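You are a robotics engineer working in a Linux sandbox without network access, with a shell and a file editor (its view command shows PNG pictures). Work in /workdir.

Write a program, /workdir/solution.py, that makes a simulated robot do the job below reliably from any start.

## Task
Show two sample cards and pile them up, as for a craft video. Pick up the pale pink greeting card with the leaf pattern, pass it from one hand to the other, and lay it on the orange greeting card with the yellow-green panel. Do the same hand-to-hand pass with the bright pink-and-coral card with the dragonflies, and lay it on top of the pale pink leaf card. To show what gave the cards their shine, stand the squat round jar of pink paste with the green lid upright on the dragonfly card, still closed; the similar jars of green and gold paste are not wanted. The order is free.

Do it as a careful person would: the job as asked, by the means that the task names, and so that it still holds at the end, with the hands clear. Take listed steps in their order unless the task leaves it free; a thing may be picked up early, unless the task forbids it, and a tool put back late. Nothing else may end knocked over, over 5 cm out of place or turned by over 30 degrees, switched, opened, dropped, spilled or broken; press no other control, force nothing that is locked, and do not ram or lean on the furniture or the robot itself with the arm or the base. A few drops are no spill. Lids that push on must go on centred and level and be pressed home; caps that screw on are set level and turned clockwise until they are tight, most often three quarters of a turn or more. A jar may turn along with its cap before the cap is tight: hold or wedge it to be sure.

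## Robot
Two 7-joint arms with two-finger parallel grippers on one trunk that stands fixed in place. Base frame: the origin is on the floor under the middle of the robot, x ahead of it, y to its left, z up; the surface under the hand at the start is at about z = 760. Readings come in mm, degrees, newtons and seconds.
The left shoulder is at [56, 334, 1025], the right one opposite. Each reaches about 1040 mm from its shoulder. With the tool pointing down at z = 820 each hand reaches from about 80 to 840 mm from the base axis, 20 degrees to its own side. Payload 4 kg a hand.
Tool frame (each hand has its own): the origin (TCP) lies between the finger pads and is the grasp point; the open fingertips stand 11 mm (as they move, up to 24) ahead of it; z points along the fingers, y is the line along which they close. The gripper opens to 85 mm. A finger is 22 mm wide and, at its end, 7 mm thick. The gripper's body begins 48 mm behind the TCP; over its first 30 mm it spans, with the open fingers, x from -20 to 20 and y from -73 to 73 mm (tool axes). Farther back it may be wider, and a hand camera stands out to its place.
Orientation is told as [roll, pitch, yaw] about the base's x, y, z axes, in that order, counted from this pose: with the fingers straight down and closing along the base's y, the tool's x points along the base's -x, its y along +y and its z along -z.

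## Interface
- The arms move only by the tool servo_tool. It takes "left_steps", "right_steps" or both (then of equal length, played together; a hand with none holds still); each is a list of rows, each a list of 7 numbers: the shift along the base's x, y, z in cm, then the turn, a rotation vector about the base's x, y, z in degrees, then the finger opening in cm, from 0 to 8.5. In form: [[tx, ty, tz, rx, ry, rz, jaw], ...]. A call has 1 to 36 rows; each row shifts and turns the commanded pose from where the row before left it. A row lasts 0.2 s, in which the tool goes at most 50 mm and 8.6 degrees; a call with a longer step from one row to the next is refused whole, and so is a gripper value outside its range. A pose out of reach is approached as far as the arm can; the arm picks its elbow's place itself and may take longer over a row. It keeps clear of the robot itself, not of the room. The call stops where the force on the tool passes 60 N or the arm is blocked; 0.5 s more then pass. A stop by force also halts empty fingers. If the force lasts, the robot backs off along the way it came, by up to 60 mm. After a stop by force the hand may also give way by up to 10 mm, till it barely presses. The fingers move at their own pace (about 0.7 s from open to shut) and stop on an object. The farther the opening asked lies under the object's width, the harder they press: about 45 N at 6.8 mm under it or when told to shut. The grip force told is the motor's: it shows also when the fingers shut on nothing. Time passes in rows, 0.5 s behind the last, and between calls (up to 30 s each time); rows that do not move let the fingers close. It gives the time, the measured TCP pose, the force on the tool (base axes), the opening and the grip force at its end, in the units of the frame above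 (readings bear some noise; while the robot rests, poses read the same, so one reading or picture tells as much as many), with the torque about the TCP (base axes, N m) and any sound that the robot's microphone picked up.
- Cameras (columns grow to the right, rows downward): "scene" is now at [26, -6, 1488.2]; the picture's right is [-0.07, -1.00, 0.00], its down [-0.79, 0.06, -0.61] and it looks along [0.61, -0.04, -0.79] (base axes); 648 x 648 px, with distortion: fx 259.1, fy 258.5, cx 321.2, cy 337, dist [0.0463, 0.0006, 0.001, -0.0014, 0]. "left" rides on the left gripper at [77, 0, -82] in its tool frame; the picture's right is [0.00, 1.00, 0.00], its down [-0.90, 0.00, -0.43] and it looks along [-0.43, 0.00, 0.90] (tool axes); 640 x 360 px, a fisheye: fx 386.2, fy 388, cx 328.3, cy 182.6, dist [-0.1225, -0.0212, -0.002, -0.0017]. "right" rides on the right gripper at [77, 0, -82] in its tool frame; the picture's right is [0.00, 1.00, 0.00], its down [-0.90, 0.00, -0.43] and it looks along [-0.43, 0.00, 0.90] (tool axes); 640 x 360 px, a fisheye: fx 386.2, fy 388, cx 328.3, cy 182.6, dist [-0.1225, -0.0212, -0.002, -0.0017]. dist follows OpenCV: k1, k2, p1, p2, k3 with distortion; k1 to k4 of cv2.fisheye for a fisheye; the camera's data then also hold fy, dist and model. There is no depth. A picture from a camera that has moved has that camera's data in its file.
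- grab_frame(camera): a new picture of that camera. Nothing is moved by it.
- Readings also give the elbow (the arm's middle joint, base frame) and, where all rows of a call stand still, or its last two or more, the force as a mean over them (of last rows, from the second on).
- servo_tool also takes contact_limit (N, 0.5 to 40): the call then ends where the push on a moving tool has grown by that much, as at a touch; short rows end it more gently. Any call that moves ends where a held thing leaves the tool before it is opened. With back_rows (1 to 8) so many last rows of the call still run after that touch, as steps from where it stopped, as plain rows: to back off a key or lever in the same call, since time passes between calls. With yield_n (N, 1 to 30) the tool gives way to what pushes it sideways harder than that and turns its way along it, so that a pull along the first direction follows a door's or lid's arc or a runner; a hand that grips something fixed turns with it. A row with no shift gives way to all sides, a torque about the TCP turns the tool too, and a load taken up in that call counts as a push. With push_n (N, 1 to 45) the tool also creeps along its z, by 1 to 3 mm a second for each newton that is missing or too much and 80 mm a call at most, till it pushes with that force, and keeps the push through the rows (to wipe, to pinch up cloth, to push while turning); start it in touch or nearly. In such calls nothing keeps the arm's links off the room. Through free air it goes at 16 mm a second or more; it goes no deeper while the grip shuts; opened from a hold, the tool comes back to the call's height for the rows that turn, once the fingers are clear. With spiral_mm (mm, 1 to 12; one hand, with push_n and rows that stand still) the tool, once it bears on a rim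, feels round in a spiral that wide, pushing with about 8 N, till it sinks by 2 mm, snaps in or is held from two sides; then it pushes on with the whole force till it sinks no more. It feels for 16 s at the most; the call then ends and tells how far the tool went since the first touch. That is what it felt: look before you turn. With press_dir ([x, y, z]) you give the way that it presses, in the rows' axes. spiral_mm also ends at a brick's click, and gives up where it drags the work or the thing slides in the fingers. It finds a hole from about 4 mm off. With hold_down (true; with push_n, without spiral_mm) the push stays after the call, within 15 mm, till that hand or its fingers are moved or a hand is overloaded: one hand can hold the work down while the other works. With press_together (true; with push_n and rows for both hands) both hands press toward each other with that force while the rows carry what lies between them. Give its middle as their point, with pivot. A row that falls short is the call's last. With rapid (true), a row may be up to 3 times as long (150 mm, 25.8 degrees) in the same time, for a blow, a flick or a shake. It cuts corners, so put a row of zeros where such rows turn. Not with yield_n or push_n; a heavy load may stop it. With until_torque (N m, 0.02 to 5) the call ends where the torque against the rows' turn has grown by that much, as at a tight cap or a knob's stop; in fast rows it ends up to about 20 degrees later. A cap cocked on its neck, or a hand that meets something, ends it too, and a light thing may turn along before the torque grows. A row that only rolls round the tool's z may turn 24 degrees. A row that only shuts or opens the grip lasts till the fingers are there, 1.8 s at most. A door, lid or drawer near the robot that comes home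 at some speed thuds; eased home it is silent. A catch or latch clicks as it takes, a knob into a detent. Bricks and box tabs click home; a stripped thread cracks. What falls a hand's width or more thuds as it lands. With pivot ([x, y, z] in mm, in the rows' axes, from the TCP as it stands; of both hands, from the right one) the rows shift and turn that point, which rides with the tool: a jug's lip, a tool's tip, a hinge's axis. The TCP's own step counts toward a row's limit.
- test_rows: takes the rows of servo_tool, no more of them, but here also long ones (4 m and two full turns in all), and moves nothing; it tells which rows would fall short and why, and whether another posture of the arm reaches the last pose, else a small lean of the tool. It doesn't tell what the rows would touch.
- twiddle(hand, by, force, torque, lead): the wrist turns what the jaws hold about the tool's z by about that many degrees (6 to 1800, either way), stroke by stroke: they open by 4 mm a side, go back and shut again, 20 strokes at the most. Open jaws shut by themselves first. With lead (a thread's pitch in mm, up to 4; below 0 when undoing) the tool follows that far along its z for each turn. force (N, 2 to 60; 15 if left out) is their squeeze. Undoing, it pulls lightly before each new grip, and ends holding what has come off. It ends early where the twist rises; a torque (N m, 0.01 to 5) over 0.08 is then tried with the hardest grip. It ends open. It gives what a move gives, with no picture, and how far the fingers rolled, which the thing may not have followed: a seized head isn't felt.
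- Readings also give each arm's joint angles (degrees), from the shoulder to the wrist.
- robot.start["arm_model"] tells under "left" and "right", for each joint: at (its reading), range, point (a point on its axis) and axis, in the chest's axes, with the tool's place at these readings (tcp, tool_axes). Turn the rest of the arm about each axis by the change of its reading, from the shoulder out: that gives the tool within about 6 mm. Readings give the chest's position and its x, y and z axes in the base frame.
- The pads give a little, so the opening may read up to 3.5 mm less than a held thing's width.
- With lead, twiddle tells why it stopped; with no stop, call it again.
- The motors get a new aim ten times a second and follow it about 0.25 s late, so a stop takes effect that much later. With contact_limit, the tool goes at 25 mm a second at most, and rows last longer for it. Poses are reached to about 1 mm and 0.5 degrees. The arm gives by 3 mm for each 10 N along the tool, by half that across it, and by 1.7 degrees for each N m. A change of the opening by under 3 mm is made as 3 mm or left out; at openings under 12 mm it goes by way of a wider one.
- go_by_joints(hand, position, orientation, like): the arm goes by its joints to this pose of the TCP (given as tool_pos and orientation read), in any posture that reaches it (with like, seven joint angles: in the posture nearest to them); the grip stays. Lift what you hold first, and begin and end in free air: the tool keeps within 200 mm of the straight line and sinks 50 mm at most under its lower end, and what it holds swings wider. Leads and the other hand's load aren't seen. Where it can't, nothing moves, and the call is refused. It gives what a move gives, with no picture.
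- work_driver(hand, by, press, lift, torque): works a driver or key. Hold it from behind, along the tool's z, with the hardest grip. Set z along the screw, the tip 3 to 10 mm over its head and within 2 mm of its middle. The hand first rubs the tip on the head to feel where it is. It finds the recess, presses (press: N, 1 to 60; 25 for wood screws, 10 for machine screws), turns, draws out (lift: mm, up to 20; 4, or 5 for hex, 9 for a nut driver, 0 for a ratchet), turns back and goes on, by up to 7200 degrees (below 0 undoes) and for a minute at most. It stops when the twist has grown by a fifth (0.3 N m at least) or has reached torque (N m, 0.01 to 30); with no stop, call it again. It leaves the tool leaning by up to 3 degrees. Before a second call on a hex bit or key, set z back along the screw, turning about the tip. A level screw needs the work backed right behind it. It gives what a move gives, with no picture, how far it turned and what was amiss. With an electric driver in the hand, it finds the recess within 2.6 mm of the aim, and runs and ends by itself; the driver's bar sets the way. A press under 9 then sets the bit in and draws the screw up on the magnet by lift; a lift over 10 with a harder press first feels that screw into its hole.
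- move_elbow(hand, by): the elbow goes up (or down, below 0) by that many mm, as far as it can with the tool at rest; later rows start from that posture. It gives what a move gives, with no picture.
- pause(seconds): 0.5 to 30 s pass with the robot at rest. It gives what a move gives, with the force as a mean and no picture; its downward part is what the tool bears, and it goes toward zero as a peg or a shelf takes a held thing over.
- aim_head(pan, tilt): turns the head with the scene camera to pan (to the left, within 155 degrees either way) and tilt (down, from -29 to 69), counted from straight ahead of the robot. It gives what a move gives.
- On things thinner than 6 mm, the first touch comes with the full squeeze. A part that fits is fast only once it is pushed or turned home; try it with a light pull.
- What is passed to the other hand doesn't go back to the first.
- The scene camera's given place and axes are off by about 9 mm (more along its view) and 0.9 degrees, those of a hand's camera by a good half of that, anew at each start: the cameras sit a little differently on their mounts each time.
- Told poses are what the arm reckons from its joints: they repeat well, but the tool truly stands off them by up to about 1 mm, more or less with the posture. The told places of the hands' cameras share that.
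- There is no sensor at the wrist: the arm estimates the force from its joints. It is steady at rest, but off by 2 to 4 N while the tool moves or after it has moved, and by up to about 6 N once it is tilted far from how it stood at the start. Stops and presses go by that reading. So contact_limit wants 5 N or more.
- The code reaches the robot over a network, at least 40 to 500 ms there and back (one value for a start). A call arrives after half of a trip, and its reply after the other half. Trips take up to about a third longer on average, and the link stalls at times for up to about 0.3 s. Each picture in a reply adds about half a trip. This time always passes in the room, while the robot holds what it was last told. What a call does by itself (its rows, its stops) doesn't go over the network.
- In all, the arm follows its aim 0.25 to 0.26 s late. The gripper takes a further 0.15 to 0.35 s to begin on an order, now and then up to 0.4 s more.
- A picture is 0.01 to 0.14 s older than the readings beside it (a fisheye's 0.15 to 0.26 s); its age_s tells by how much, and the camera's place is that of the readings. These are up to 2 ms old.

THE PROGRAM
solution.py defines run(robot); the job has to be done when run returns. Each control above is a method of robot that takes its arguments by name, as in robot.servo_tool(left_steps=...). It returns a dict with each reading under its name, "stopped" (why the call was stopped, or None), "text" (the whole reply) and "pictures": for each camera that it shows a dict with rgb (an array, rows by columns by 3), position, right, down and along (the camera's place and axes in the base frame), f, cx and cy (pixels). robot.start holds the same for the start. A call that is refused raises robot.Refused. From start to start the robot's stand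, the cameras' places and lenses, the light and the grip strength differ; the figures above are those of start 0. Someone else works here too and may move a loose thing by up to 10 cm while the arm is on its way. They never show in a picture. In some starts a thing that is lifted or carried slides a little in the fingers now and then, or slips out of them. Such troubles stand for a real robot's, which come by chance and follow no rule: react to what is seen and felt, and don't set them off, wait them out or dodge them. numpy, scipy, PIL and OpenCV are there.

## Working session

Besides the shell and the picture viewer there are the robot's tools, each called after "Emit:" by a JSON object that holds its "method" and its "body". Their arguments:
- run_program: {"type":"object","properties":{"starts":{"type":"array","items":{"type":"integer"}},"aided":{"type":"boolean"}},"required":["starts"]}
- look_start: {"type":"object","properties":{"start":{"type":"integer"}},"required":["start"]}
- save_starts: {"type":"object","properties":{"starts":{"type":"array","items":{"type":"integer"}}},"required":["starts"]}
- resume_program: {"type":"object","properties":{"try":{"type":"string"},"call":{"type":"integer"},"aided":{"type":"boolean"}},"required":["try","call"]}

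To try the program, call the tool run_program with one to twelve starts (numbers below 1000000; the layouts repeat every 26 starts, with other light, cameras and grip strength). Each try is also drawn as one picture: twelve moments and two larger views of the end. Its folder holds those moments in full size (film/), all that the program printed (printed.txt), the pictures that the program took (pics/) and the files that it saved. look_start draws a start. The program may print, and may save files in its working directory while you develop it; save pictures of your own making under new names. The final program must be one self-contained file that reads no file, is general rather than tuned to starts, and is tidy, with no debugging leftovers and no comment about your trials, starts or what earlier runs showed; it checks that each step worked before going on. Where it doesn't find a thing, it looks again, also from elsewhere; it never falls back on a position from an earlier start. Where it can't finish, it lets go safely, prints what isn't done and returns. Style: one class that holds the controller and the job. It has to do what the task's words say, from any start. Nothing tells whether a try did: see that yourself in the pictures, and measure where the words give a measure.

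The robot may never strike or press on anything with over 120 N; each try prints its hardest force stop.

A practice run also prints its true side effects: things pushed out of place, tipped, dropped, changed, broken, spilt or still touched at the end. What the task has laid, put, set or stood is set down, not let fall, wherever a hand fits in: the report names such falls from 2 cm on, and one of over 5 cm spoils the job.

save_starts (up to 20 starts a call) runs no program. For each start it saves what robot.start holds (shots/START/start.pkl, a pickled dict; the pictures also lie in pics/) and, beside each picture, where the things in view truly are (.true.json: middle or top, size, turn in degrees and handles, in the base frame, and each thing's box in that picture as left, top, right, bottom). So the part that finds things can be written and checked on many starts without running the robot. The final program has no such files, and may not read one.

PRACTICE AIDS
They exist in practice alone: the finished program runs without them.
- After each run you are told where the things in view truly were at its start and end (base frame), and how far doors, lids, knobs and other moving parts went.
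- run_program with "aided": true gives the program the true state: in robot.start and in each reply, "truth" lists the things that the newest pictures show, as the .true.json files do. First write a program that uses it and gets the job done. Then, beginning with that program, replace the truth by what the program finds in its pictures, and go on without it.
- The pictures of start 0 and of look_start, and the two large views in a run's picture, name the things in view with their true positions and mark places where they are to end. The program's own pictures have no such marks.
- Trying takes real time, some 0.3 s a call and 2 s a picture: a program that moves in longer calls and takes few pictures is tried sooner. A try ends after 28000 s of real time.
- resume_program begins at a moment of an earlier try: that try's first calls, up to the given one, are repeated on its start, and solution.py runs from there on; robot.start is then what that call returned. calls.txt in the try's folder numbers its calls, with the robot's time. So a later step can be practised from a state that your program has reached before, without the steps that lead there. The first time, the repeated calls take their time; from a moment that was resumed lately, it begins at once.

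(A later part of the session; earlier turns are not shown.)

```bash
cd /workdir && ls && ls runs dev && cat dev/base.py && cat dev/e5.py
```

```text
dev
mont.py
pics
runs
shots
solution.py
start0
tmp
tools_truth.py
dev:
base.py
cam.py
e1.py
e2.py
e3.py
e4.py
e5.py
k2.py
k3.py
k4.py
kin.py

runs:
003_start3
004_start3
005_start3
006_start0
006_start1
006_start2
007_start0
007_start1
007_start2
007_start4
008_start10
008_start11
008_start12
008_start5
008_start6
008_start7
008_start8
008_start9
import numpy as np, cv2, pickle
from scipy.spatial.transform import Rotation as Rot
R0=np.diag([-1.,1.,-1.])
def unit(v):
    v=np.asarray(v,float); return v/np.linalg.norm(v)
def frame(az,pitch,roll=0):
    """tool z at azimuth az, pitch below horizontal; roll 0: camera on top; roll>0 turns about tool z"""
    a,p=np.radians([az,pitch])
    z=np.array([np.cos(a)*np.cos(p),np.sin(a)*np.cos(p),-np.sin(p)])
    x=np.array([np.cos(a)*np.sin(p),np.sin(a)*np.sin(p),np.cos(p)])
    R=np.column_stack([x,np.cross(z,x),z])
    return R@Rot.from_euler('z',roll,degrees=True).as_matrix()
def rpy(R): return Rot.from_matrix(R@R0.T).as_euler('xyz',degrees=True)
class B:
    def __init__(s,robot):
        s.r=robot; s.last=robot.start; s.jaw={h:min(8.5,robot.start[h+'_finger_gap']/10) for h in('left','right')}; s.n=0
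    def pose(s,h):
        return np.array(s.last[h+'_tool_pos'],float),Rot.from_euler('xyz',s.last[h+'_orientation'],degrees=True).as_matrix()@R0
    def show(s,tag=''):
        L=s.last
        print(tag,'t',L['time_s'],'stopped',L['stopped'])
        for h in('left','right'):
            print('   ',h,L[h+'_tool_pos'],L[h+'_orientation'],'F',L[h+'_ft_force'],'gap',L[h+'_finger_gap'],L[h+'_grasp_force'],'q',L[h+'_joint angles'])
    def rows(s,h,way,v=40,w=8,jaw=None):
        p,R=s.pose(h); out=[]
        if jaw is not None: s.jaw[h]=jaw
        for q,Q in way:
            q=np.array(q,float)
            rv=Rot.from_matrix(Q@R.T).as_rotvec(degrees=True)
            n=max(1,int(np.ceil(max(np.linalg.norm(q-p)/v,np.linalg.norm(rv)/w))))
            out+=[[*((q-p)/n/10),*(rv/n),s.jaw[h]]]*n
            p,R=q,Q
        return [[float(x) for x in r] for r in out]
    def move(s,left=None,right=None,v=40,w=8,jl=None,jr=None,**kw):
        rows={}
        if left: rows['left']=s.rows('left',left,v,w,jl)
        if right: rows['right']=s.rows('right',right,v,w,jr)
        n=max(len(r) for r in rows.values())
        for h in rows: rows[h]+=[[0]*6+[s.jaw[h]]]*(n-len(rows[h]))
        for i in range(0,n,36):
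            s.last=s.r.servo_tool(**{h+'_steps':r[i:i+36] for h,r in rows.items()},**kw)
            if s.last['stopped']: break
        return s.last
    def grip(s,h,jaw,n=5):
        s.jaw[h]=jaw
        s.last=s.r.servo_tool(**{h+'_steps':[[0]*6+[jaw]]*n}); return s.last
    def pic(s,cam):
        r=s.r.grab_frame(camera=cam); return r
    def joints(s,h,p,R,like):
        s.last=s.r.go_by_joints(hand=h,position=[float(x) for x in p],orientation=[float(x) for x in rpy(R)],like=[float(x) for x in like]); return s.last
    def truth(s,cam='scene',pr=('greeting','jar')):
        r=s.r.grab_frame(camera=cam); T={}
        for t in r['truth']:
            T[t['name']]=t
            if any(k in t['name'] for k in pr): print('      T',t['name'],t['centre'],t.get('yaw'),t.get('tilt'),t.get('now'),t.get('foot_top_z'))
        return T
def Rz(a): return Rot.from_euler('z',a,degrees=True).as_matrix()
def Rx(a): return Rot.from_euler('x',a,degrees=True).as_matrix()
def Ry(a): return Rot.from_euler('y',a,degrees=True).as_matrix()
LOG=open('log.txt','w'); SHOTS=[]
def log(*a): print(*a,file=LOG,flush=True)
def brief(b,tag,h):
    L=b.last; log(tag,L['time_s'],L['stopped'],h,L[h+'_tool_pos'],L[h+'_orientation'],'F',L[h+'_ft_force'],'gap',L[h+'_finger_gap'],L[h+'_grasp_force'],'q',np.round(L[h+'_joint angles']).astype(int).tolist(),[v for k,v in L.items() if 'reach' in k or 'sound' in k])
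def lowest(R,gap):
    c=np.array([[x,y*(gap/2+7.5),24] for x in(-11,11) for y in(-1,1)])@R.T
    return c[np.argmin(c[:,2])]
def look(t,d,az,el,rho=0):
    F=frame(az,el,rho); R=F@Ry(25.5); return np.array(t,float)-d*F[:,2]-R@[77,0,-82],R
def down(t,d,camaz,lean=0):
    R=frame(camaz,90-lean); a=R@[-0.4305,0,0.9026]; return np.array(t,float)-d*a-R@[77,0,-82],R
def ready(s): return (540,-s*280,990),frame(80*s,20,-105*s)
PALE,DRAG,ORA,JAR='pale pink greeting card','dragonfly greeting card','orange greeting card','pink mousse jar'
def run(robot):
    b=B(robot); T={}
    def snap(cam,tag):
        r=robot.grab_frame(camera=cam); seen={}
        for t in r['truth']:
            seen.setdefault(t['name'],t)
        T.update(seen)
        SHOTS.append(dict(tag=tag,cam=cam,truth=r['truth'],known=dict(T),read={k:v for k,v in b.last.items() if k not in('pictures','truth','text')}))
        pickle.dump(SHOTS,open('shots.pkl','wb'))
        log('   ',tag,cam,*[f"{n[:4]}{seen[n]['centre']}{seen[n]['yaw']}/{seen[n]['tilt']}" for n in(PALE,DRAG,ORA,JAR) if n in seen])
    def cardpose(n): t=T[n]; return np.array(t['centre'],float)+[0,0,1.0],Rz(t['yaw']+90)
    def inhand(n,h):
        t=T[n]; p,R=b.pose(h); nrm=R[:,1]*np.sign(R[2,1]); a=np.radians(t['yaw']+180); v=np.array([np.cos(a),np.sin(a),0]); v[2]=-(v@nrm)/nrm[2]; v=unit(v)
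        F=np.column_stack([np.cross(v,nrm),v,nrm]); rel=R.T@(np.array(t['centre'])-p); rel[1]=0
        return rel,R.T@F
    for t in robot.start['truth']: T[t['name']]=t
    b.last=robot.aim_head(pan=0,tilt=48); snap('scene','first')
    P,D,O=[cardpose(n)[0] for n in(PALE,DRAG,ORA)]
    for k,(ca,lean) in enumerate([(180,0),(90,25),(0,12),(-90,0)]):
        b.move(right=[down(P+[0,-15,0],270,ca,lean)],left=[down(D+[0,15,0],270,-ca,lean)]); snap('right','cal%d'%k); snap('left','cal%d'%k); brief(b,'cal','right'); brief(b,'cal','left')
    b.move(right=[look(P+[30,30,0],320,75,35,-125)],left=[look(D+[30,-30,0],320,-75,35,125)]); snap('right','cal4'); snap('left','cal4'); brief(b,'cal','right'); brief(b,'cal','left')
    b.move(right=[ready(1)],left=[ready(-1)]); snap('scene','clear')
    top=768.5
    for name,L,W,g,t,s,az,tipx,tipy,d,tu,tilt in [(PALE,169,129,'right','left',1,90,24,38,22,-25,35),(DRAG,181,133,'left','right',-1,73,13,38,10,-15,35)]:
        mv=lambda h,way,jaw=None,**k: b.move(**{h:way,'jl' if h=='left' else 'jr':jaw},**k)
        for k in range(3):
            C,F=cardpose(name)
            Rt=F@frame(s*az,0,-90*s); z=Rt[:,2]
            tip=C+F@[-L/2+tipx,s*(-W/2+tipy),0]; P=tip-24*z
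            mv(g,[(P-100*z+[30,0,90],Rt),(P-100*z,Rt)],3.5); brief(b,'pre',g)
            snap('scene','pre')
            if np.linalg.norm(cardpose(name)[0]-C)<3: break
        mv(g,[(P,Rt)],v=15)
        b.grip(g,0,3); brief(b,'shut',g); snap('scene','shut')
        rel,relR=inhand(name,g)
        H=np.array([620,0,950.]); FH=Rz(-5)
        Rr=FH@relR.T; mv(g,[(P+[0,0,40],Rt),(P+[60,0,90],Rt),(H-Rr@rel,Rr)],v=25); brief(b,'H',g)
        mv(t,[look(H,300,-70*s,30,115*s)],3.5); brief(b,'obs',t); snap(t,'H'); snap('scene','H')
        if b.last[g+'_finger_gap']<1: print('lost',name); return
        H,FH=cardpose(name); H[2]=950
        Rl=FH@frame(-s*(90-d),0,90*s); z=Rl[:,2]; tip=H+FH@[tu,s*(W/2-28),0]; P=tip-24*z
        mv(t,[(P-80*z,Rl)]); snap('scene','H2')
        mv(t,[(P,Rl)],v=15); b.grip(t,0,3); brief(b,'both',t); snap('scene','both')
        b.grip(g,3.5,3); p,R=b.pose(g); mv(g,[(p-80*R[:,2],R),look(H,300,70*s,30,-115*s)],v=30); brief(b,'obs',g); snap(g,'passed'); snap('scene','passed')
        if b.last[t+'_finger_gap']<1: print('lost',name); return
        rel,relR=inhand(name,t)
        O,Ro=cardpose(ORA if top<769 else PALE)
        goal=O+Ro@([-8,6,0] if top<769 else [-4,2,0]); log('goal',goal)
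        def toolat(tl,lift,off=0):
            Fc=Ro@Rx(s*tl); edge=goal+Ro@[0,-s*W/2+off,0]; edge[2]=top+lift
            c=edge+Fc@[0,s*W/2,1]; R=Fc@relR.T; return c-R@rel,R
        mv(t,[toolat(15,130,20),toolat(tilt,70,20)],v=30); brief(b,'over',t)
        mv(g,[look(O+[0,0,50],330,55*s,45,-130*s)]); brief(b,'obs',g); snap(g,'over'); snap('scene','over')
        if b.last[t+'_finger_gap']<1: print('lost',name); return
        rel,relR=inhand(name,t); log('rel',rel.round(1))
        O,Ro=cardpose(ORA if top<769 else PALE)
        goal=O+Ro@([-8,6,0] if top<769 else [-4,2,0]); log('goal',goal)
        mv(t,[toolat(tilt,18,20)],v=15); snap(g,'near'); rel,relR=inhand(name,t); log('rel',rel.round(1))
        mv(t,[toolat(tilt,2)],v=8); brief(b,'down',t); snap(g,'down')
        b.grip(t,3.2,3)
        p,R=b.pose(t); E=goal+Ro@[0,-s*W/2,0]; E[2]=top
        K=R.T@(E+Ro@Rx(s*tilt)@[0,s*W,0]+[0,0,2]-p); K[1]=-16*np.sign(R[2,1]); way=[]
        for f in np.linspace(0,1.3,27):
            al=30-21*f; Q=Ro@Rx(s*(5 if s>0 else 12)*min(f,1))@Ro.T@R
            q=E+Ro@Rx(s*al)@[0,s*W,0]-Q@K; low=(q+lowest(Q,32))[2]-top-3
            if low<0: way.append((q-[0,0,low],Q)); break
            if round(f*20)%3==0 and f>0: way.append((q,Q))
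        mv(t,way,v=10); brief(b,'low',t); snap(g,'low')
        p,R=b.pose(t)
        mv(t,[(p+Ro@[0,s*25,0 if s>0 else 4],R)],v=5); brief(b,'out',t)
        mv(t,[(p+Ro@[0,s*35,70],R),ready(-s)]); snap(g,'laid'); snap('scene','laid')
        mv(g,[ready(s)])
        top+=2.9
    b.move(left=[((600,280,1000),frame(70,90)),((650,200,1000),frame(-10,70))],jl=8.5); brief(b,'j0','left')
    for k in range(3):
        J=np.array(T[JAR]['centre'],float); J[2]=801
        R=frame(-10,48,0)
        b.move(left=[(J-130*R[:,2]+[0,0,20],R)]); brief(b,'jobs','left'); snap('left','jobs')
        b.move(left=[(J-50*R[:,2]+[0,0,10],R)]); brief(b,'jpre','left'); snap('left','jpre')
        if np.linalg.norm((J-T[JAR]['centre'])[:2])<3: break
    b.move(left=[(J,R)],v=8,contact_limit=8); brief(b,'jin','left'); snap('left','jin')
    b.grip('left',5.5,3); brief(b,'jshut','left'); snap('left','jshut')
    D=cardpose(DRAG)[0]; D[2]=801+top-766+12
    b.move(left=[(J+[0,0,20],R),(J+[-10,100,20],R),(D,R)],v=15); brief(b,'jover','left'); snap('left','jover')
    b.move(left=[(D-[0,0,22],R)],v=3,contact_limit=6); brief(b,'jdown','left')
    b.grip('left',8.5,3); p,R=b.pose('left')
    b.move(left=[(p-60*R[:,2]+[0,0,20],R),look(D,300,-30,62)],v=25)
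    snap('left','end'); snap('scene','end')
```

```bash
cd /workdir && cat runs/008_start10/log.txt; ls runs/008_start10 runs/008_start10/film runs/008_start10/pics | head -120
```

```text
    first scene pale[450.0, -150.0, 857.0]-90.0/0 drag[483.0, 82.0, 847.0]-90.0/0 oran[727.0, 12.0, 767.0]-111.0/0 pink[857.0, -109.0, 784.0]-88.0/0
    cal0 right pale[450.0, -150.0, 857.0]-90.0/0 drag[483.0, 82.0, 847.0]-90.0/0 oran[727.0, 12.0, 767.0]-111.0/0 pink[857.0, -109.0, 784.0]-88.0/0
    cal0 left pale[450.0, -150.0, 857.0]-90.0/0 drag[483.0, 82.0, 847.0]-90.0/0 oran[727.0, 12.0, 767.0]-111.0/0 pink[857.0, -109.0, 784.0]-88.0/0
cal 2.7 None right [410.8, -165.9, 1019.0] [-0.1, 0.1, -0.1] F [4.2, -0.5, -1.5] gap 85.0 0.1 q [-14, 20, -52, 96, 16, 72, 138] []
cal 2.7 None left [443.2, 97.0, 1009.5] [0.1, 0.1, 0.0] F [-1.1, -0.9, -2.1] gap 85.0 0.1 q [11, 24, -30, 86, 12, 73, 138] []
    cal1 right pale[450.0, -150.0, 857.0]-90.0/0 drag[483.0, 82.0, 847.0]-90.0/0 oran[727.0, 12.0, 767.0]-111.0/0 pink[857.0, -109.0, 784.0]-88.0/0
    cal1 left pale[450.0, -150.0, 857.0]-90.0/0 drag[483.0, 82.0, 847.0]-90.0/0 oran[727.0, 12.0, 767.0]-111.0/0 pink[857.0, -109.0, 784.0]-88.0/0
cal 5.8 None right [450.8, -197.9, 1022.6] [-0.2, 25.0, -90.3] F [1.8, -0.5, -2.8] gap 85.0 0.1 q [-27, 18, -36, 99, -16, 64, 90] []
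cal 5.8 None left [483.1, 129.4, 1010.7] [-0.1, 24.9, 90.0] F [-1.7, 0.7, -0.4] gap 85.0 0.0 q [-3, 21, -17, 94, -21, 62, 87] []
    cal2 right pale[450.0, -150.0, 857.0]-90.0/0 drag[483.0, 82.0, 847.0]-90.0/0 oran[727.0, 12.0, 767.0]-111.0/0 pink[857.0, -109.0, 784.0]-88.0/0
    cal2 left pale[450.0, -150.0, 857.0]-90.0/0 drag[483.0, 82.0, 847.0]-90.0/0 oran[727.0, 12.0, 767.0]-111.0/0 pink[857.0, -109.0, 784.0]-88.0/0
cal 9.0 None right [454.3, -164.9, 1023.0] [0.3, 12.0, -179.7] F [2.1, -4.7, 0.3] gap 85.0 0.0 q [20, 11, -8, 100, 8, 59, -31] []
cal 9.0 None left [488.1, 96.9, 1015.3] [0.1, 11.8, 179.8] F [-2.0, 0.3, -0.4] gap 85.0 0.1 q [36, 19, 5, 91, 5, 60, -33] []
    cal3 right pale[450.0, -150.0, 857.0]-90.0/0 drag[483.0, 82.0, 847.0]-90.0/0 oran[727.0, 12.0, 767.0]-111.0/0 pink[857.0, -109.0, 784.0]-88.0/0
    cal3 left pale[450.0, -150.0, 857.0]-90.0/0 drag[483.0, 82.0, 847.0]-90.0/0 oran[727.0, 12.0, 767.0]-111.0/0 pink[857.0, -109.0, 784.0]-88.0/0
cal 12.1 None right [449.9, -204.7, 1019.9] [-0.3, -0.3, 90.1] F [0.9, -0.6, -1.6] gap 85.0 0.0 q [23, 15, 7, 94, -2, 71, -105] []
cal 12.1 None left [483.3, 136.2, 1008.2] [-0.2, 0.1, -90.0] F [-0.8, -1.7, -1.9] gap 85.0 0.0 q [40, 24, 24, 85, -10, 74, -105] []
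    cal4 right pale[450.0, -150.0, 857.0]-90.0/0 drag[483.0, 82.0, 847.0]-90.0/0 oran[727.0, 12.0, 767.0]-111.0/0 pink[857.0, -109.0, 784.0]-88.0/0
    cal4 left pale[450.0, -150.0, 857.0]-90.0/0 drag[483.0, 82.0, 847.0]-90.0/0 oran[727.0, 12.0, 767.0]-111.0/0 pink[857.0, -109.0, 784.0]-88.0/0
cal 14.8 None right [464.1, -284.7, 995.7] [43.4, -9.9, 26.7] F [1.4, -0.6, -1.9] gap 85.0 0.0 q [-9, 32, 17, 90, -40, 93, -114] []
cal 14.8 None left [497.6, 217.2, 986.6] [-43.0, -9.9, -26.2] F [-2.7, 0.3, 0.8] gap 85.0 0.0 q [6, 36, 27, 88, -49, 93, -116] []
    clear scene pale[450.0, -150.0, 857.0]-90.0/0 drag[483.0, 82.0, 847.0]-90.0/0 oran[727.0, 12.0, 767.0]-111.0/0 pink[857.0, -109.0, 784.0]-88.0/0
pre 18.5 None right [389.0, -299.3, 858.1] [90.2, -0.2, 0.2] F [2.5, -1.3, 1.4] gap 35.5 0.2 q [-38, 70, 4, 103, -51, 97, -93] []
    pre scene pale[450.0, -150.0, 857.0]-90.0/0 drag[483.0, 82.0, 847.0]-90.0/0 oran[727.0, 12.0, 767.0]-111.0/0 pink[857.0, -109.0, 784.0]-88.0/0
shut 22.3 None right [389.6, -200.8, 858.5] [89.9, -0.1, -0.1] F [2.8, -3.5, -1.3] gap 2.3 35.4 q [-30, 70, -1, 114, -61, 87, -87] []
    shut scene pale[450.0, -150.0, 857.0]-90.0/0 drag[483.0, 82.0, 847.0]-90.0/0 oran[727.0, 12.0, 767.0]-111.0/0 pink[857.0, -109.0, 784.0]-88.0/0
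H 25.8 None right [555.7, -44.7, 948.8] [89.8, 0.1, -4.9] F [1.1, -3.0, -2.1] gap 2.3 36.0 q [-10, 60, -11, 101, -87, 81, -111] []
obs 27.6 None left [594.0, 160.9, 1059.3] [-52.2, -6.5, -14.3] F [-2.1, 0.1, 1.1] gap 35.1 0.1 q [5, 42, 24, 67, -62, 101, -142] []
    H left pale[619.0, 1.0, 947.0]-94.0/0 drag[483.0, 82.0, 847.0]-90.0/0 oran[727.0, 12.0, 767.0]-111.0/0 pink[857.0, -109.0, 784.0]-88.0/0
    H scene pale[619.0, 1.0, 947.0]-94.0/0 drag[483.0, 82.0, 847.0]-90.0/0 oran[727.0, 12.0, 767.0]-111.0/0
    H2 scene pale[619.0, 1.0, 947.0]-94.0/0 drag[483.0, 82.0, 847.0]-90.0/0 oran[727.0, 12.0, 767.0]-111.0/0
both 33.2 None left [588.9, 61.1, 949.0] [-90.0, 0.0, 17.8] F [-0.3, 3.7, 0.9] gap 2.3 36.2 q [1, 57, 7, 108, -106, 92, -106] []
    both scene pale[619.0, 1.0, 948.0]-94.0/0 drag[483.0, 82.0, 847.0]-90.0/0 oran[727.0, 12.0, 767.0]-111.0/0
obs 37.2 None right [594.1, -160.1, 1058.5] [51.8, -6.5, 14.7] F [3.5, -2.6, -0.8] gap 35.1 0.0 q [-6, 41, 3, 66, -51, 93, -147] []
    passed right pale[619.0, 1.0, 948.0]-94.0/0 drag[483.0, 82.0, 847.0]-90.0/0 oran[727.0, 12.0, 767.0]-111.0/0 pink[857.0, -109.0, 784.0]-88.0/0
    passed scene pale[619.0, 2.0, 948.0]-94.0/0 drag[483.0, 82.0, 847.0]-90.0/0 oran[727.0, 12.0, 767.0]-111.0/0 pink[857.0, -109.0, 784.0]-88.0/0
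goal [721.68156429  20.46842616 768.        ]
over 39.7 None left [709.5, 83.3, 909.4] [-57.2, -12.0, -2.3] F [-0.6, 0.0, 2.8] gap 2.3 35.7 q [9, 60, 24, 64, -81, 82, -135] []
obs 40.8 None right [667.3, -118.7, 991.0] [32.9, -6.2, 11.3] F [1.3, -2.1, 0.2] gap 35.1 0.2 q [8, 47, 10, 55, -41, 82, -160] []
    over right pale[725.0, 28.0, 875.0]-110.0/35 drag[483.0, 82.0, 847.0]-90.0/0 oran[727.0, 12.0, 767.0]-111.0/0 pink[857.0, -109.0, 784.0]-88.0/0
    over scene pale[725.0, 29.0, 875.0]-110.0/35 drag[483.0, 82.0, 847.0]-90.0/0 oran[727.0, 12.0, 767.0]-111.0/0 pink[857.0, -109.0, 784.0]-88.0/0
rel [-10.2   0.   65.6]
goal [721.68156429  20.46842616 768.        ]
    near right pale[725.0, 28.0, 824.0]-112.0/35 drag[483.0, 82.0, 847.0]-90.0/0 oran[727.0, 12.0, 767.0]-111.0/0 pink[857.0, -109.0, 784.0]-88.0/0
rel [-10.   0.  66.]
down 43.8 None left [701.7, 65.2, 840.5] [-57.2, -12.3, -3.0] F [-1.7, 2.6, 2.7] gap 2.3 35.5 q [10, 65, 21, 66, -83, 78, -128] []
    down right pale[717.0, 9.0, 807.0]-111.0/35 drag[483.0, 82.0, 847.0]-90.0/0 oran[727.0, 12.0, 767.0]-111.0/0 pink[857.0, -109.0, 784.0]-88.0/0
low 47.2 None left [705.1, 75.1, 805.7] [-53.1, -13.5, -3.7] F [-2.3, 0.7, 1.2] gap 32.4 0.1 q [11, 67, 23, 67, -83, 75, -126] []
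    low right pale[720.0, 15.0, 781.0]-109.0/11 drag[483.0, 82.0, 847.0]-90.0/0 oran[727.0, 12.0, 767.0]-111.0/0 pink[857.0, -109.0, 784.0]-88.0/0
out 48.9 None left [714.1, 99.4, 805.7] [-53.1, -13.5, -3.7] F [-1.8, -0.4, 2.1] gap 32.4 0.0 q [8, 68, 23, 64, -82, 77, -126] []
    laid right pale[721.0, 16.0, 770.0]-109.0/1 drag[483.0, 82.0, 847.0]-90.0/0 oran[727.0, 12.0, 767.0]-111.0/0 pink[857.0, -109.0, 784.0]-88.0/0
    laid scene pale[721.0, 16.0, 770.0]-109.0/1 drag[483.0, 82.0, 847.0]-90.0/0 oran[727.0, 12.0, 767.0]-111.0/0 pink[857.0, -109.0, 784.0]-88.0/0
pre 55.1 None left [368.5, 228.5, 848.9] [-90.5, 0.1, 16.9] F [-1.3, 1.2, 1.7] gap 35.1 0.0 q [-29, 75, 15, 127, -69, 98, -65] []
    pre scene pale[721.0, 16.0, 770.0]-109.0/1 drag[483.0, 82.0, 847.0]-90.0/0 oran[727.0, 12.0, 767.0]-111.0/0 pink[857.0, -109.0, 784.0]-88.0/0
shut 58.9 None left [399.2, 133.1, 848.8] [-90.0, -0.1, 17.1] F [-1.1, 1.8, 3.4] gap 2.7 35.5 q [-17, 76, 5, 131, -86, 94, -63] []
    shut scene pale[721.0, 16.0, 770.0]-109.0/1 drag[483.0, 82.0, 848.0]-90.0/0 oran[727.0, 12.0, 767.0]-111.0/0 pink[857.0, -109.0, 784.0]-88.0/0
H 61.7 None left [541.0, 58.8, 949.9] [-89.6, 0.2, 12.1] F [-1.9, 2.1, 1.3] gap 2.7 35.9 q [-5, 56, 0, 111, -97, 88, -102] []
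obs 63.0 None right [594.8, -160.8, 1058.4] [51.9, -6.6, 14.8] F [6.2, -5.2, -0.8] gap 35.1 0.1 q [-6, 42, 2, 65, -50, 93, -148] []
    H right pale[721.0, 16.0, 770.0]-109.0/1 drag[621.0, 2.0, 948.0]-95.0/0 oran[727.0, 12.0, 767.0]-111.0/0 pink[857.0, -109.0, 784.0]-88.0/0
    H scene pale[721.0, 16.0, 770.0]-109.0/1 drag[621.0, 2.0, 948.0]-95.0/0 oran[727.0, 12.0, 767.0]-111.0/0 pink[857.0, -109.0, 784.0]-88.0/0
    H2 scene pale[721.0, 16.0, 770.0]-109.0/1 drag[621.0, 2.0, 948.0]-95.0/0 oran[727.0, 12.0, 767.0]-111.0/0 pink[857.0, -109.0, 784.0]-88.0/0
both 68.9 None right [596.5, -57.4, 949.6] [90.2, 0.0, -15.1] F [1.5, -3.9, 0.0] gap 2.7 35.9 q [-13, 60, -15, 103, -95, 75, -106] []
    both scene pale[721.0, 16.0, 770.0]-109.0/1 drag[621.0, 2.0, 948.0]-95.0/0 oran[727.0, 12.0, 767.0]-111.0/0 pink[857.0, -109.0, 784.0]-88.0/0
obs 73.1 None left [595.1, 163.5, 1058.0] [-51.9, -6.4, -14.4] F [-0.8, 1.2, 0.8] gap 34.7 0.1 q [0, 42, 15, 66, -57, 98, -144] []
    passed left pale[721.0, 16.0, 770.0]-109.0/1 drag[621.0, 2.0, 948.0]-95.0/0 oran[727.0, 12.0, 767.0]-111.0/0 pink[857.0, -109.0, 784.0]-88.0/0
    passed scene pale[721.0, 16.0, 770.0]-109.0/1 drag[621.0, 2.0, 948.0]-95.0/0 oran[727.0, 12.0, 767.0]-111.0/0 pink[857.0, -109.0, 784.0]-88.0/0
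goal [717.86906201  19.19330977 771.        ]
over 75.3 None right [693.7, 7.9, 916.3] [55.3, -6.0, -27.4] F [0.8, -2.6, 1.1] gap 2.7 36.0 q [7, 46, -10, 91, -90, 30, -138] []
obs 76.6 None left [661.7, 146.6, 993.4] [-33.0, -5.9, -11.2] F [-3.2, 0.8, 1.4] gap 34.7 0.2 q [10, 46, 21, 57, -48, 86, -155] []
    over left pale[721.0, 16.0, 770.0]-109.0/1 drag[728.0, 47.0, 879.0]-109.0/35 oran[727.0, 12.0, 767.0]-111.0/0 pink[857.0, -109.0, 784.0]-88.0/0
    over scene pale[721.0, 16.0, 770.0]-109.0/1 drag[728.0, 47.0, 879.0]-109.0/35 oran[727.0, 12.0, 767.0]-111.0/0 pink[857.0, -109.0, 784.0]-88.0/0
rel [-8.4  0.  63. ]
goal [717.86906201  19.19330977 771.        ]
    near left pale[721.0, 16.0, 770.0]-109.0/1 drag[727.0, 50.0, 826.0]-108.0/35 oran[727.0, 12.0, 767.0]-111.0/0 pink[857.0, -109.0, 784.0]-88.0/0
rel [-7.  0. 63.]
down 79.5 None right [687.1, -10.3, 847.0] [55.4, -6.1, -27.9] F [3.0, -1.9, 0.2] gap 2.7 35.8 q [5, 53, -11, 95, -104, 31, -119] []
    down left pale[721.0, 16.0, 770.0]-109.0/1 drag[721.0, 29.0, 810.0]-109.0/35 oran[727.0, 12.0, 767.0]-111.0/0 pink[857.0, -109.0, 784.0]-88.0/0
low 82.9 None right [683.4, -19.7, 809.3] [46.1, -7.6, -26.6] F [1.7, -3.1, -0.6] gap 31.6 0.5 q [9, 53, -8, 92, -93, 24, -130] []
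    low left pale[721.0, 16.0, 770.0]-109.0/1 drag[723.0, 32.0, 780.0]-111.0/9 oran[727.0, 12.0, 767.0]-111.0/0 pink[857.0, -109.0, 784.0]-88.0/0
out 84.7 None right [675.6, -43.2, 814.3] [46.1, -7.7, -26.7] F [2.1, -1.2, -1.7] gap 31.6 0.1 q [6, 52, -8, 96, -94, 26, -127] []
    laid left pale[721.0, 16.0, 770.0]-110.0/0 drag[723.0, 32.0, 772.0]-111.0/0 oran[727.0, 12.0, 767.0]-111.0/0 pink[857.0, -109.0, 784.0]-88.0/0
    laid scene pale[721.0, 16.0, 770.0]-110.0/0 drag[723.0, 32.0, 772.0]-111.0/0 oran[727.0, 12.0, 767.0]-111.0/0 pink[857.0, -109.0, 784.0]-88.0/0
j0 97.3 None left [648.8, 200.1, 1000.1] [0.2, 20.2, 170.1] F [-1.6, -2.2, -0.1] gap 84.6 0.1 q [10, 28, -5, 81, 4, 50, -6] []
jobs 100.4 None left [770.8, -93.4, 918.4] [0.0, 41.8, 170.2] F [-1.6, -2.8, 0.1] gap 84.6 0.1 q [43, 56, 13, 56, 16, 32, -39] []
    jobs left pale[721.0, 16.0, 770.0]-110.0/0 drag[723.0, 32.0, 772.0]-111.0/0 oran[727.0, 12.0, 767.0]-111.0/0 pink[857.0, -109.0, 784.0]-88.0/0
jpre 102.4 None left [824.3, -104.8, 845.8] [0.2, 41.9, 170.1] F [0.5, -1.5, -1.1] gap 84.6 0.0 q [39, 68, 11, 41, 14, 34, -37] []
    jpre left pale[721.0, 16.0, 770.0]-110.0/0 drag[723.0, 32.0, 772.0]-111.0/0 oran[727.0, 12.0, 767.0]-111.0/0 pink[857.0, -109.0, 784.0]-88.0/0
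jin 105.3 None left [857.2, -108.2, 802.0] [0.3, 42.0, 170.2] F [-3.4, -2.6, -0.9] gap 84.6 0.1 q [36, 78, 10, 26, 13, 38, -35] []
    jin left pale[721.0, 16.0, 770.0]-110.0/0 drag[723.0, 32.0, 772.0]-111.0/0 oran[727.0, 12.0, 767.0]-111.0/0 pink[857.0, -109.0, 784.0]-88.0/0
jshut 106.9 None left [856.8, -108.6, 802.4] [-0.3, 41.9, 169.7] F [-3.3, -2.6, 1.1] gap 68.6 36.4 q [36, 78, 10, 26, 13, 39, -35] []
    jshut left pale[721.0, 16.0, 770.0]-110.0/0 drag[723.0, 32.0, 772.0]-111.0/0 oran[727.0, 12.0, 767.0]-111.0/0 pink[857.0, -109.0, 784.0]-88.0/0
jover 111.2 None left [724.3, 33.6, 823.1] [0.2, 42.6, 170.2] F [1.4, -2.2, 1.8] gap 66.3 35.5 q [42, 52, 21, 90, 13, 0, -38] []
    jover left pale[607.0, 41.0, 770.0]-101.0/0 drag[605.0, 67.0, 772.0]-96.0/0 oran[613.0, 39.0, 767.0]-102.0/0 pink[726.0, 33.0, 784.0]-89.0/0
jdown 112.4 stopped in row 3 (left hand): the force on the tool changed by as much as was asked; the commanded pose now lies on the row's line, as far along as the tool got left [724.0, 34.0, 823.1] [0.2, 42.7, 170.2] F [0.2, -1.6, 0.2] gap 66.3 35.8 q [42, 52, 21, 90, 13, 0, -38] []
    end left pale[606.0, 42.0, 770.0]-101.0/0 drag[605.0, 67.0, 772.0]-96.0/0 oran[613.0, 39.0, 767.0]-102.0/0 pink[725.0, 33.0, 784.0]-89.0/0
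    end scene pale[606.0, 42.0, 770.0]-101.0/0 drag[605.0, 67.0, 772.0]-96.0/0 oran[613.0, 39.0, 767.0]-102.0/0 pink[725.0, 33.0, 784.0]-89.0/0
runs/008_start10:
calls.txt
film
film.png
log.txt
pics
printed.txt
shots.pkl
solution.py

runs/008_start10/film:
00_0s.png
01_15s.png
02_19s.png
03_28s.png
04_37s.png
05_47s.png
06_59s.png
07_65s.png
08_77s.png
09_88s.png
10_102s.png
11_117s.png

runs/008_start10/pics:
000_left.json
000_left.png
000_right.json
000_right.png
000_scene.json
000_scene.png
002_scene.json
002_scene.png
004_right.json
004_right.png
005_left.json
005_left.png
007_right.json
007_right.png
008_left.json
008_left.png
011_right.json
011_right.png
012_left.json
012_left.png
014_right.json
014_right.png
015_left.json
015_left.png
018_right.json
018_right.png
019_left.json
019_left.png
021_scene.json
021_scene.png
023_scene.json
023_scene.png
026_scene.json
026_scene.png
030_left.json
030_left.png
031_scene.json
031_scene.png
033_scene.json
033_scene.png
036_scene.json
036_scene.png
039_right.json
039_right.png
040_scene.json
040_scene.png
043_right.json
043_right.png
044_scene.json
044_scene.png
046_right.json
046_right.png
048_right.json
048_right.png
052_right.json
052_right.png
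055_right.json
055_right.png
056_scene.json
056_scene.png
059_scene.json
059_scene.png
062_scene.json
062_scene.png
065_right.json
065_right.png
066_scene.json
066_scene.png
068_scene.json
068_scene.png
071_scene.json
071_scene.png
074_left.json
074_left.png
075_scene.json
075_scene.png
078_left.json
078_left.png
079_scene.json
079_scene.png
081_left.json
081_left.png
083_left.json
083_left.png
087_left.json
087_left.png
091_left.json
091_left.png
092_scene.json
092_scene.png
097_left.json
097_left.png
099_left.json
099_left.png
102_left.json
```

```bash
cd /workdir && cat runs/008_start10/calls.txt | tail -20; cat runs/008_start10/printed.txt; ls runs/008_start10/pics | tail -16; for i in 5 6 7 8 9 11 12; do echo == $i; grep -E "^(jover|jdown|jshut|jin) " runs/008_start$i/log.txt | cut -c1-60,150-400; done; grep -E "^(jover|jshut) " runs/008_start*/log.txt
```

```text
84 88.0 s servo_tool
85 88.1 s grab_frame
86 88.2 s grab_frame
87 90.6 s servo_tool
88 97.3 s servo_tool
89 100.4 s servo_tool
90 100.5 s grab_frame
91 102.4 s servo_tool
92 102.5 s grab_frame
93 105.3 s servo_tool
94 105.3 s grab_frame
95 106.9 s servo_tool
96 107.0 s grab_frame
97 111.2 s servo_tool
98 111.2 s grab_frame
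99 112.4 s servo_tool
100 114.1 s servo_tool
101 116.5 s servo_tool
102 116.5 s grab_frame
103 116.6 s grab_frame
092_scene.json
092_scene.png
097_left.json
097_left.png
099_left.json
099_left.png
102_left.json
102_left.png
104_left.json
104_left.png
107_left.json
107_left.png
111_left.json
111_left.png
112_scene.json
112_scene.png
== 5
jin 159.0 None left [856.8, -58.3, 800.9] [0.1, 41.8, 170.1]
jshut 162.0 None left [856.8, -58.5, 801.5] [0.0, 42.4, 170.
jover 167.3 None left [722.3, 83.4, 821.1] [0.1, 41.9, 170.1
jdown 170.3 stopped in row 7 (left hand): the force on the tr along as the tool got left [722.6, 81.2, 809.8] [0.1, 41.9, 170.0] F [0.4, -2.6, 0.7] gap 68.7 23.7 q [36, 51, 19, 95, 19, -5, -39] []
== 6
jin 126.7 None left [907.3, -7.6, 801.2] [0.1, 41.9, 170.2] 
jshut 129.7 None left [907.2, -8.1, 801.4] [0.1, 42.0, 170.2
jover 134.3 None left [772.9, 136.9, 820.1] [-0.1, 41.9, 169
jdown 136.7 stopped in row 7 (left hand): the force on the tr along as the tool got left [773.6, 138.1, 809.6] [0.0, 41.9, 170.2] F [0.8, -1.0, 1.7] gap 68.9 42.0 q [22, 52, 9, 88, 19, -2, -29] []
== 7
jin 110.9 None left [857.0, -108.5, 801.7] [0.2, 41.9, 170.2
jshut 112.7 None left [856.6, -108.5, 801.2] [0.2, 41.9, 170
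jover 117.0 None left [720.2, 27.6, 822.1] [-0.3, 41.9, 169.
jdown 119.3 stopped in row 8 (left hand): the force on the tr along as the tool got left [721.2, 27.3, 809.8] [0.2, 42.5, 170.2] F [-0.8, -1.1, 0.7] gap 68.9 28.5 q [43, 53, 22, 90, 20, -1, -46] []
== 8
jin 125.7 None left [857.7, -58.7, 801.6] [-0.1, 42.0, 169.9
jshut 127.7 None left [857.5, -58.6, 801.2] [-0.2, 42.0, 169
jover 132.4 None left [721.2, 82.0, 820.9] [-0.2, 42.0, 169.
jdown 135.0 stopped in row 8 (left hand): the force on the tr along as the tool got left [721.9, 81.4, 809.5] [-0.2, 42.0, 169.9] F [0.1, 0.0, 1.9] gap 68.9 35.0 q [36, 51, 19, 95, 16, -5, -36] []
== 9
jin 130.7 None left [906.9, -9.1, 800.6] [-0.1, 42.2, 169.9]
jshut 133.0 None left [906.9, -9.0, 801.0] [-0.2, 42.3, 169.
jover 137.7 None left [772.6, 135.0, 821.4] [0.6, 41.8, 170.
jdown 140.2 stopped in row 7 (left hand): the force on the tr along as the tool got left [773.0, 134.8, 809.4] [-0.2, 42.2, 169.9] F [0.9, -2.3, 2.9] gap 68.8 34.2 q [23, 52, 10, 88, 21, -2, -31] []
== 11
jin 113.8 None left [856.8, -59.4, 799.9] [-0.1, 41.8, 170.0
jshut 115.8 None left [856.6, -59.4, 800.1] [-0.1, 41.8, 170
jover 120.2 None left [723.2, 84.3, 821.4] [-0.2, 42.4, 169.
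jdown 122.5 stopped in row 8 (left hand): the force on the tr along as the tool got left [723.5, 83.8, 808.7] [-0.1, 42.0, 170.0] F [0.9, -1.7, -0.3] gap 68.9 21.6 q [36, 51, 18, 95, 15, -5, -34] []
== 12
jin 149.6 None left [907.4, -9.2, 800.2] [0.2, 42.0, 169.7] 
jshut 152.3 None left [907.4, -9.1, 801.2] [0.2, 42.1, 169.7
jover 157.4 None left [772.4, 134.9, 820.8] [0.1, 42.0, 170.
jdown 160.3 stopped in row 7 (left hand): the force on the tr along as the tool got left [772.5, 133.8, 809.5] [0.1, 42.0, 170.1] F [2.2, 2.5, 0.8] gap 68.8 37.1 q [23, 52, 10, 88, 32, -2, -43] []
runs/008_start10/log.txt:jshut 106.9 None left [856.8, -108.6, 802.4] [-0.3, 41.9, 169.7] F [-3.3, -2.6, 1.1] gap 68.6 36.4 q [36, 78, 10, 26, 13, 39, -35] []
runs/008_start10/log.txt:jover 111.2 None left [724.3, 33.6, 823.1] [0.2, 42.6, 170.2] F [1.4, -2.2, 1.8] gap 66.3 35.5 q [42, 52, 21, 90, 13, 0, -38] []
runs/008_start11/log.txt:jshut 115.8 None left [856.6, -59.4, 800.1] [-0.1, 41.8, 170.0] F [0.9, -0.4, 2.4] gap 68.9 22.0 q [33, 72, 8, 41, 16, 29, -35] []
runs/008_start11/log.txt:jover 120.2 None left [723.2, 84.3, 821.4] [-0.2, 42.4, 169.9] F [0.4, -1.7, -1.9] gap 68.9 21.5 q [36, 50, 18, 95, 15, -4, -35] []
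runs/008_start12/log.txt:jshut 152.3 None left [907.4, -9.1, 801.2] [0.2, 42.1, 169.7] F [0.1, 2.9, 0.9] gap 68.8 36.7 q [23, 77, -10, 30, 30, 34, -30] []
runs/008_start12/log.txt:jover 157.4 None left [772.4, 134.9, 820.8] [0.1, 42.0, 170.1] F [2.0, 1.9, -2.7] gap 68.8 36.7 q [22, 51, 9, 88, 33, -1, -42] []
runs/008_start5/log.txt:jshut 162.0 None left [856.8, -58.5, 801.5] [0.0, 42.4, 170.0] F [0.7, 0.2, -0.2] gap 68.7 23.7 q [32, 72, 5, 42, 21, 28, -38] []
runs/008_start5/log.txt:jover 167.3 None left [722.3, 83.4, 821.1] [0.1, 41.9, 170.1] F [2.2, -0.9, -3.3] gap 68.7 23.7 q [36, 50, 18, 95, 20, -4, -39] []
runs/008_start6/log.txt:jshut 129.7 None left [907.2, -8.1, 801.4] [0.1, 42.0, 170.2] F [-0.2, 0.2, 1.2] gap 68.9 42.7 q [25, 77, -2, 30, 20, 34, -28] []
runs/008_start6/log.txt:jover 134.3 None left [772.9, 136.9, 820.1] [-0.1, 41.9, 169.6] F [1.4, -0.6, -0.8] gap 68.9 41.8 q [22, 51, 8, 88, 20, -1, -29] []
runs/008_start7/log.txt:jshut 112.7 None left [856.6, -108.5, 801.2] [0.2, 41.9, 170.1] F [-0.4, -0.7, -1.3] gap 68.9 28.7 q [35, 78, 4, 26, 21, 39, -37] []
runs/008_start7/log.txt:jover 117.0 None left [720.2, 27.6, 822.1] [-0.3, 41.9, 169.7] F [0.6, -0.4, -2.4] gap 68.9 28.5 q [42, 52, 20, 90, 21, 2, -46] []
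runs/008_start8/log.txt:jshut 127.7 None left [857.5, -58.6, 801.2] [-0.2, 42.0, 169.8] F [-0.4, -0.6, 2.0] gap 68.9 35.3 q [33, 72, 7, 41, 17, 29, -35] []
runs/008_start8/log.txt:jover 132.4 None left [721.2, 82.0, 820.9] [-0.2, 42.0, 169.9] F [-1.2, -0.2, 0.1] gap 68.9 35.8 q [36, 50, 18, 95, 16, -4, -36] []
runs/008_start9/log.txt:jshut 133.0 None left [906.9, -9.0, 801.0] [-0.2, 42.3, 169.9] F [1.6, -2.1, 1.2] gap 68.8 34.4 q [25, 77, -3, 30, 23, 33, -29] []
runs/008_start9/log.txt:jover 137.7 None left [772.6, 135.0, 821.4] [0.6, 41.8, 170.4] F [1.4, -2.3, -1.1] gap 68.8 34.9 q [22, 51, 8, 88, 22, 0, -31] []
```

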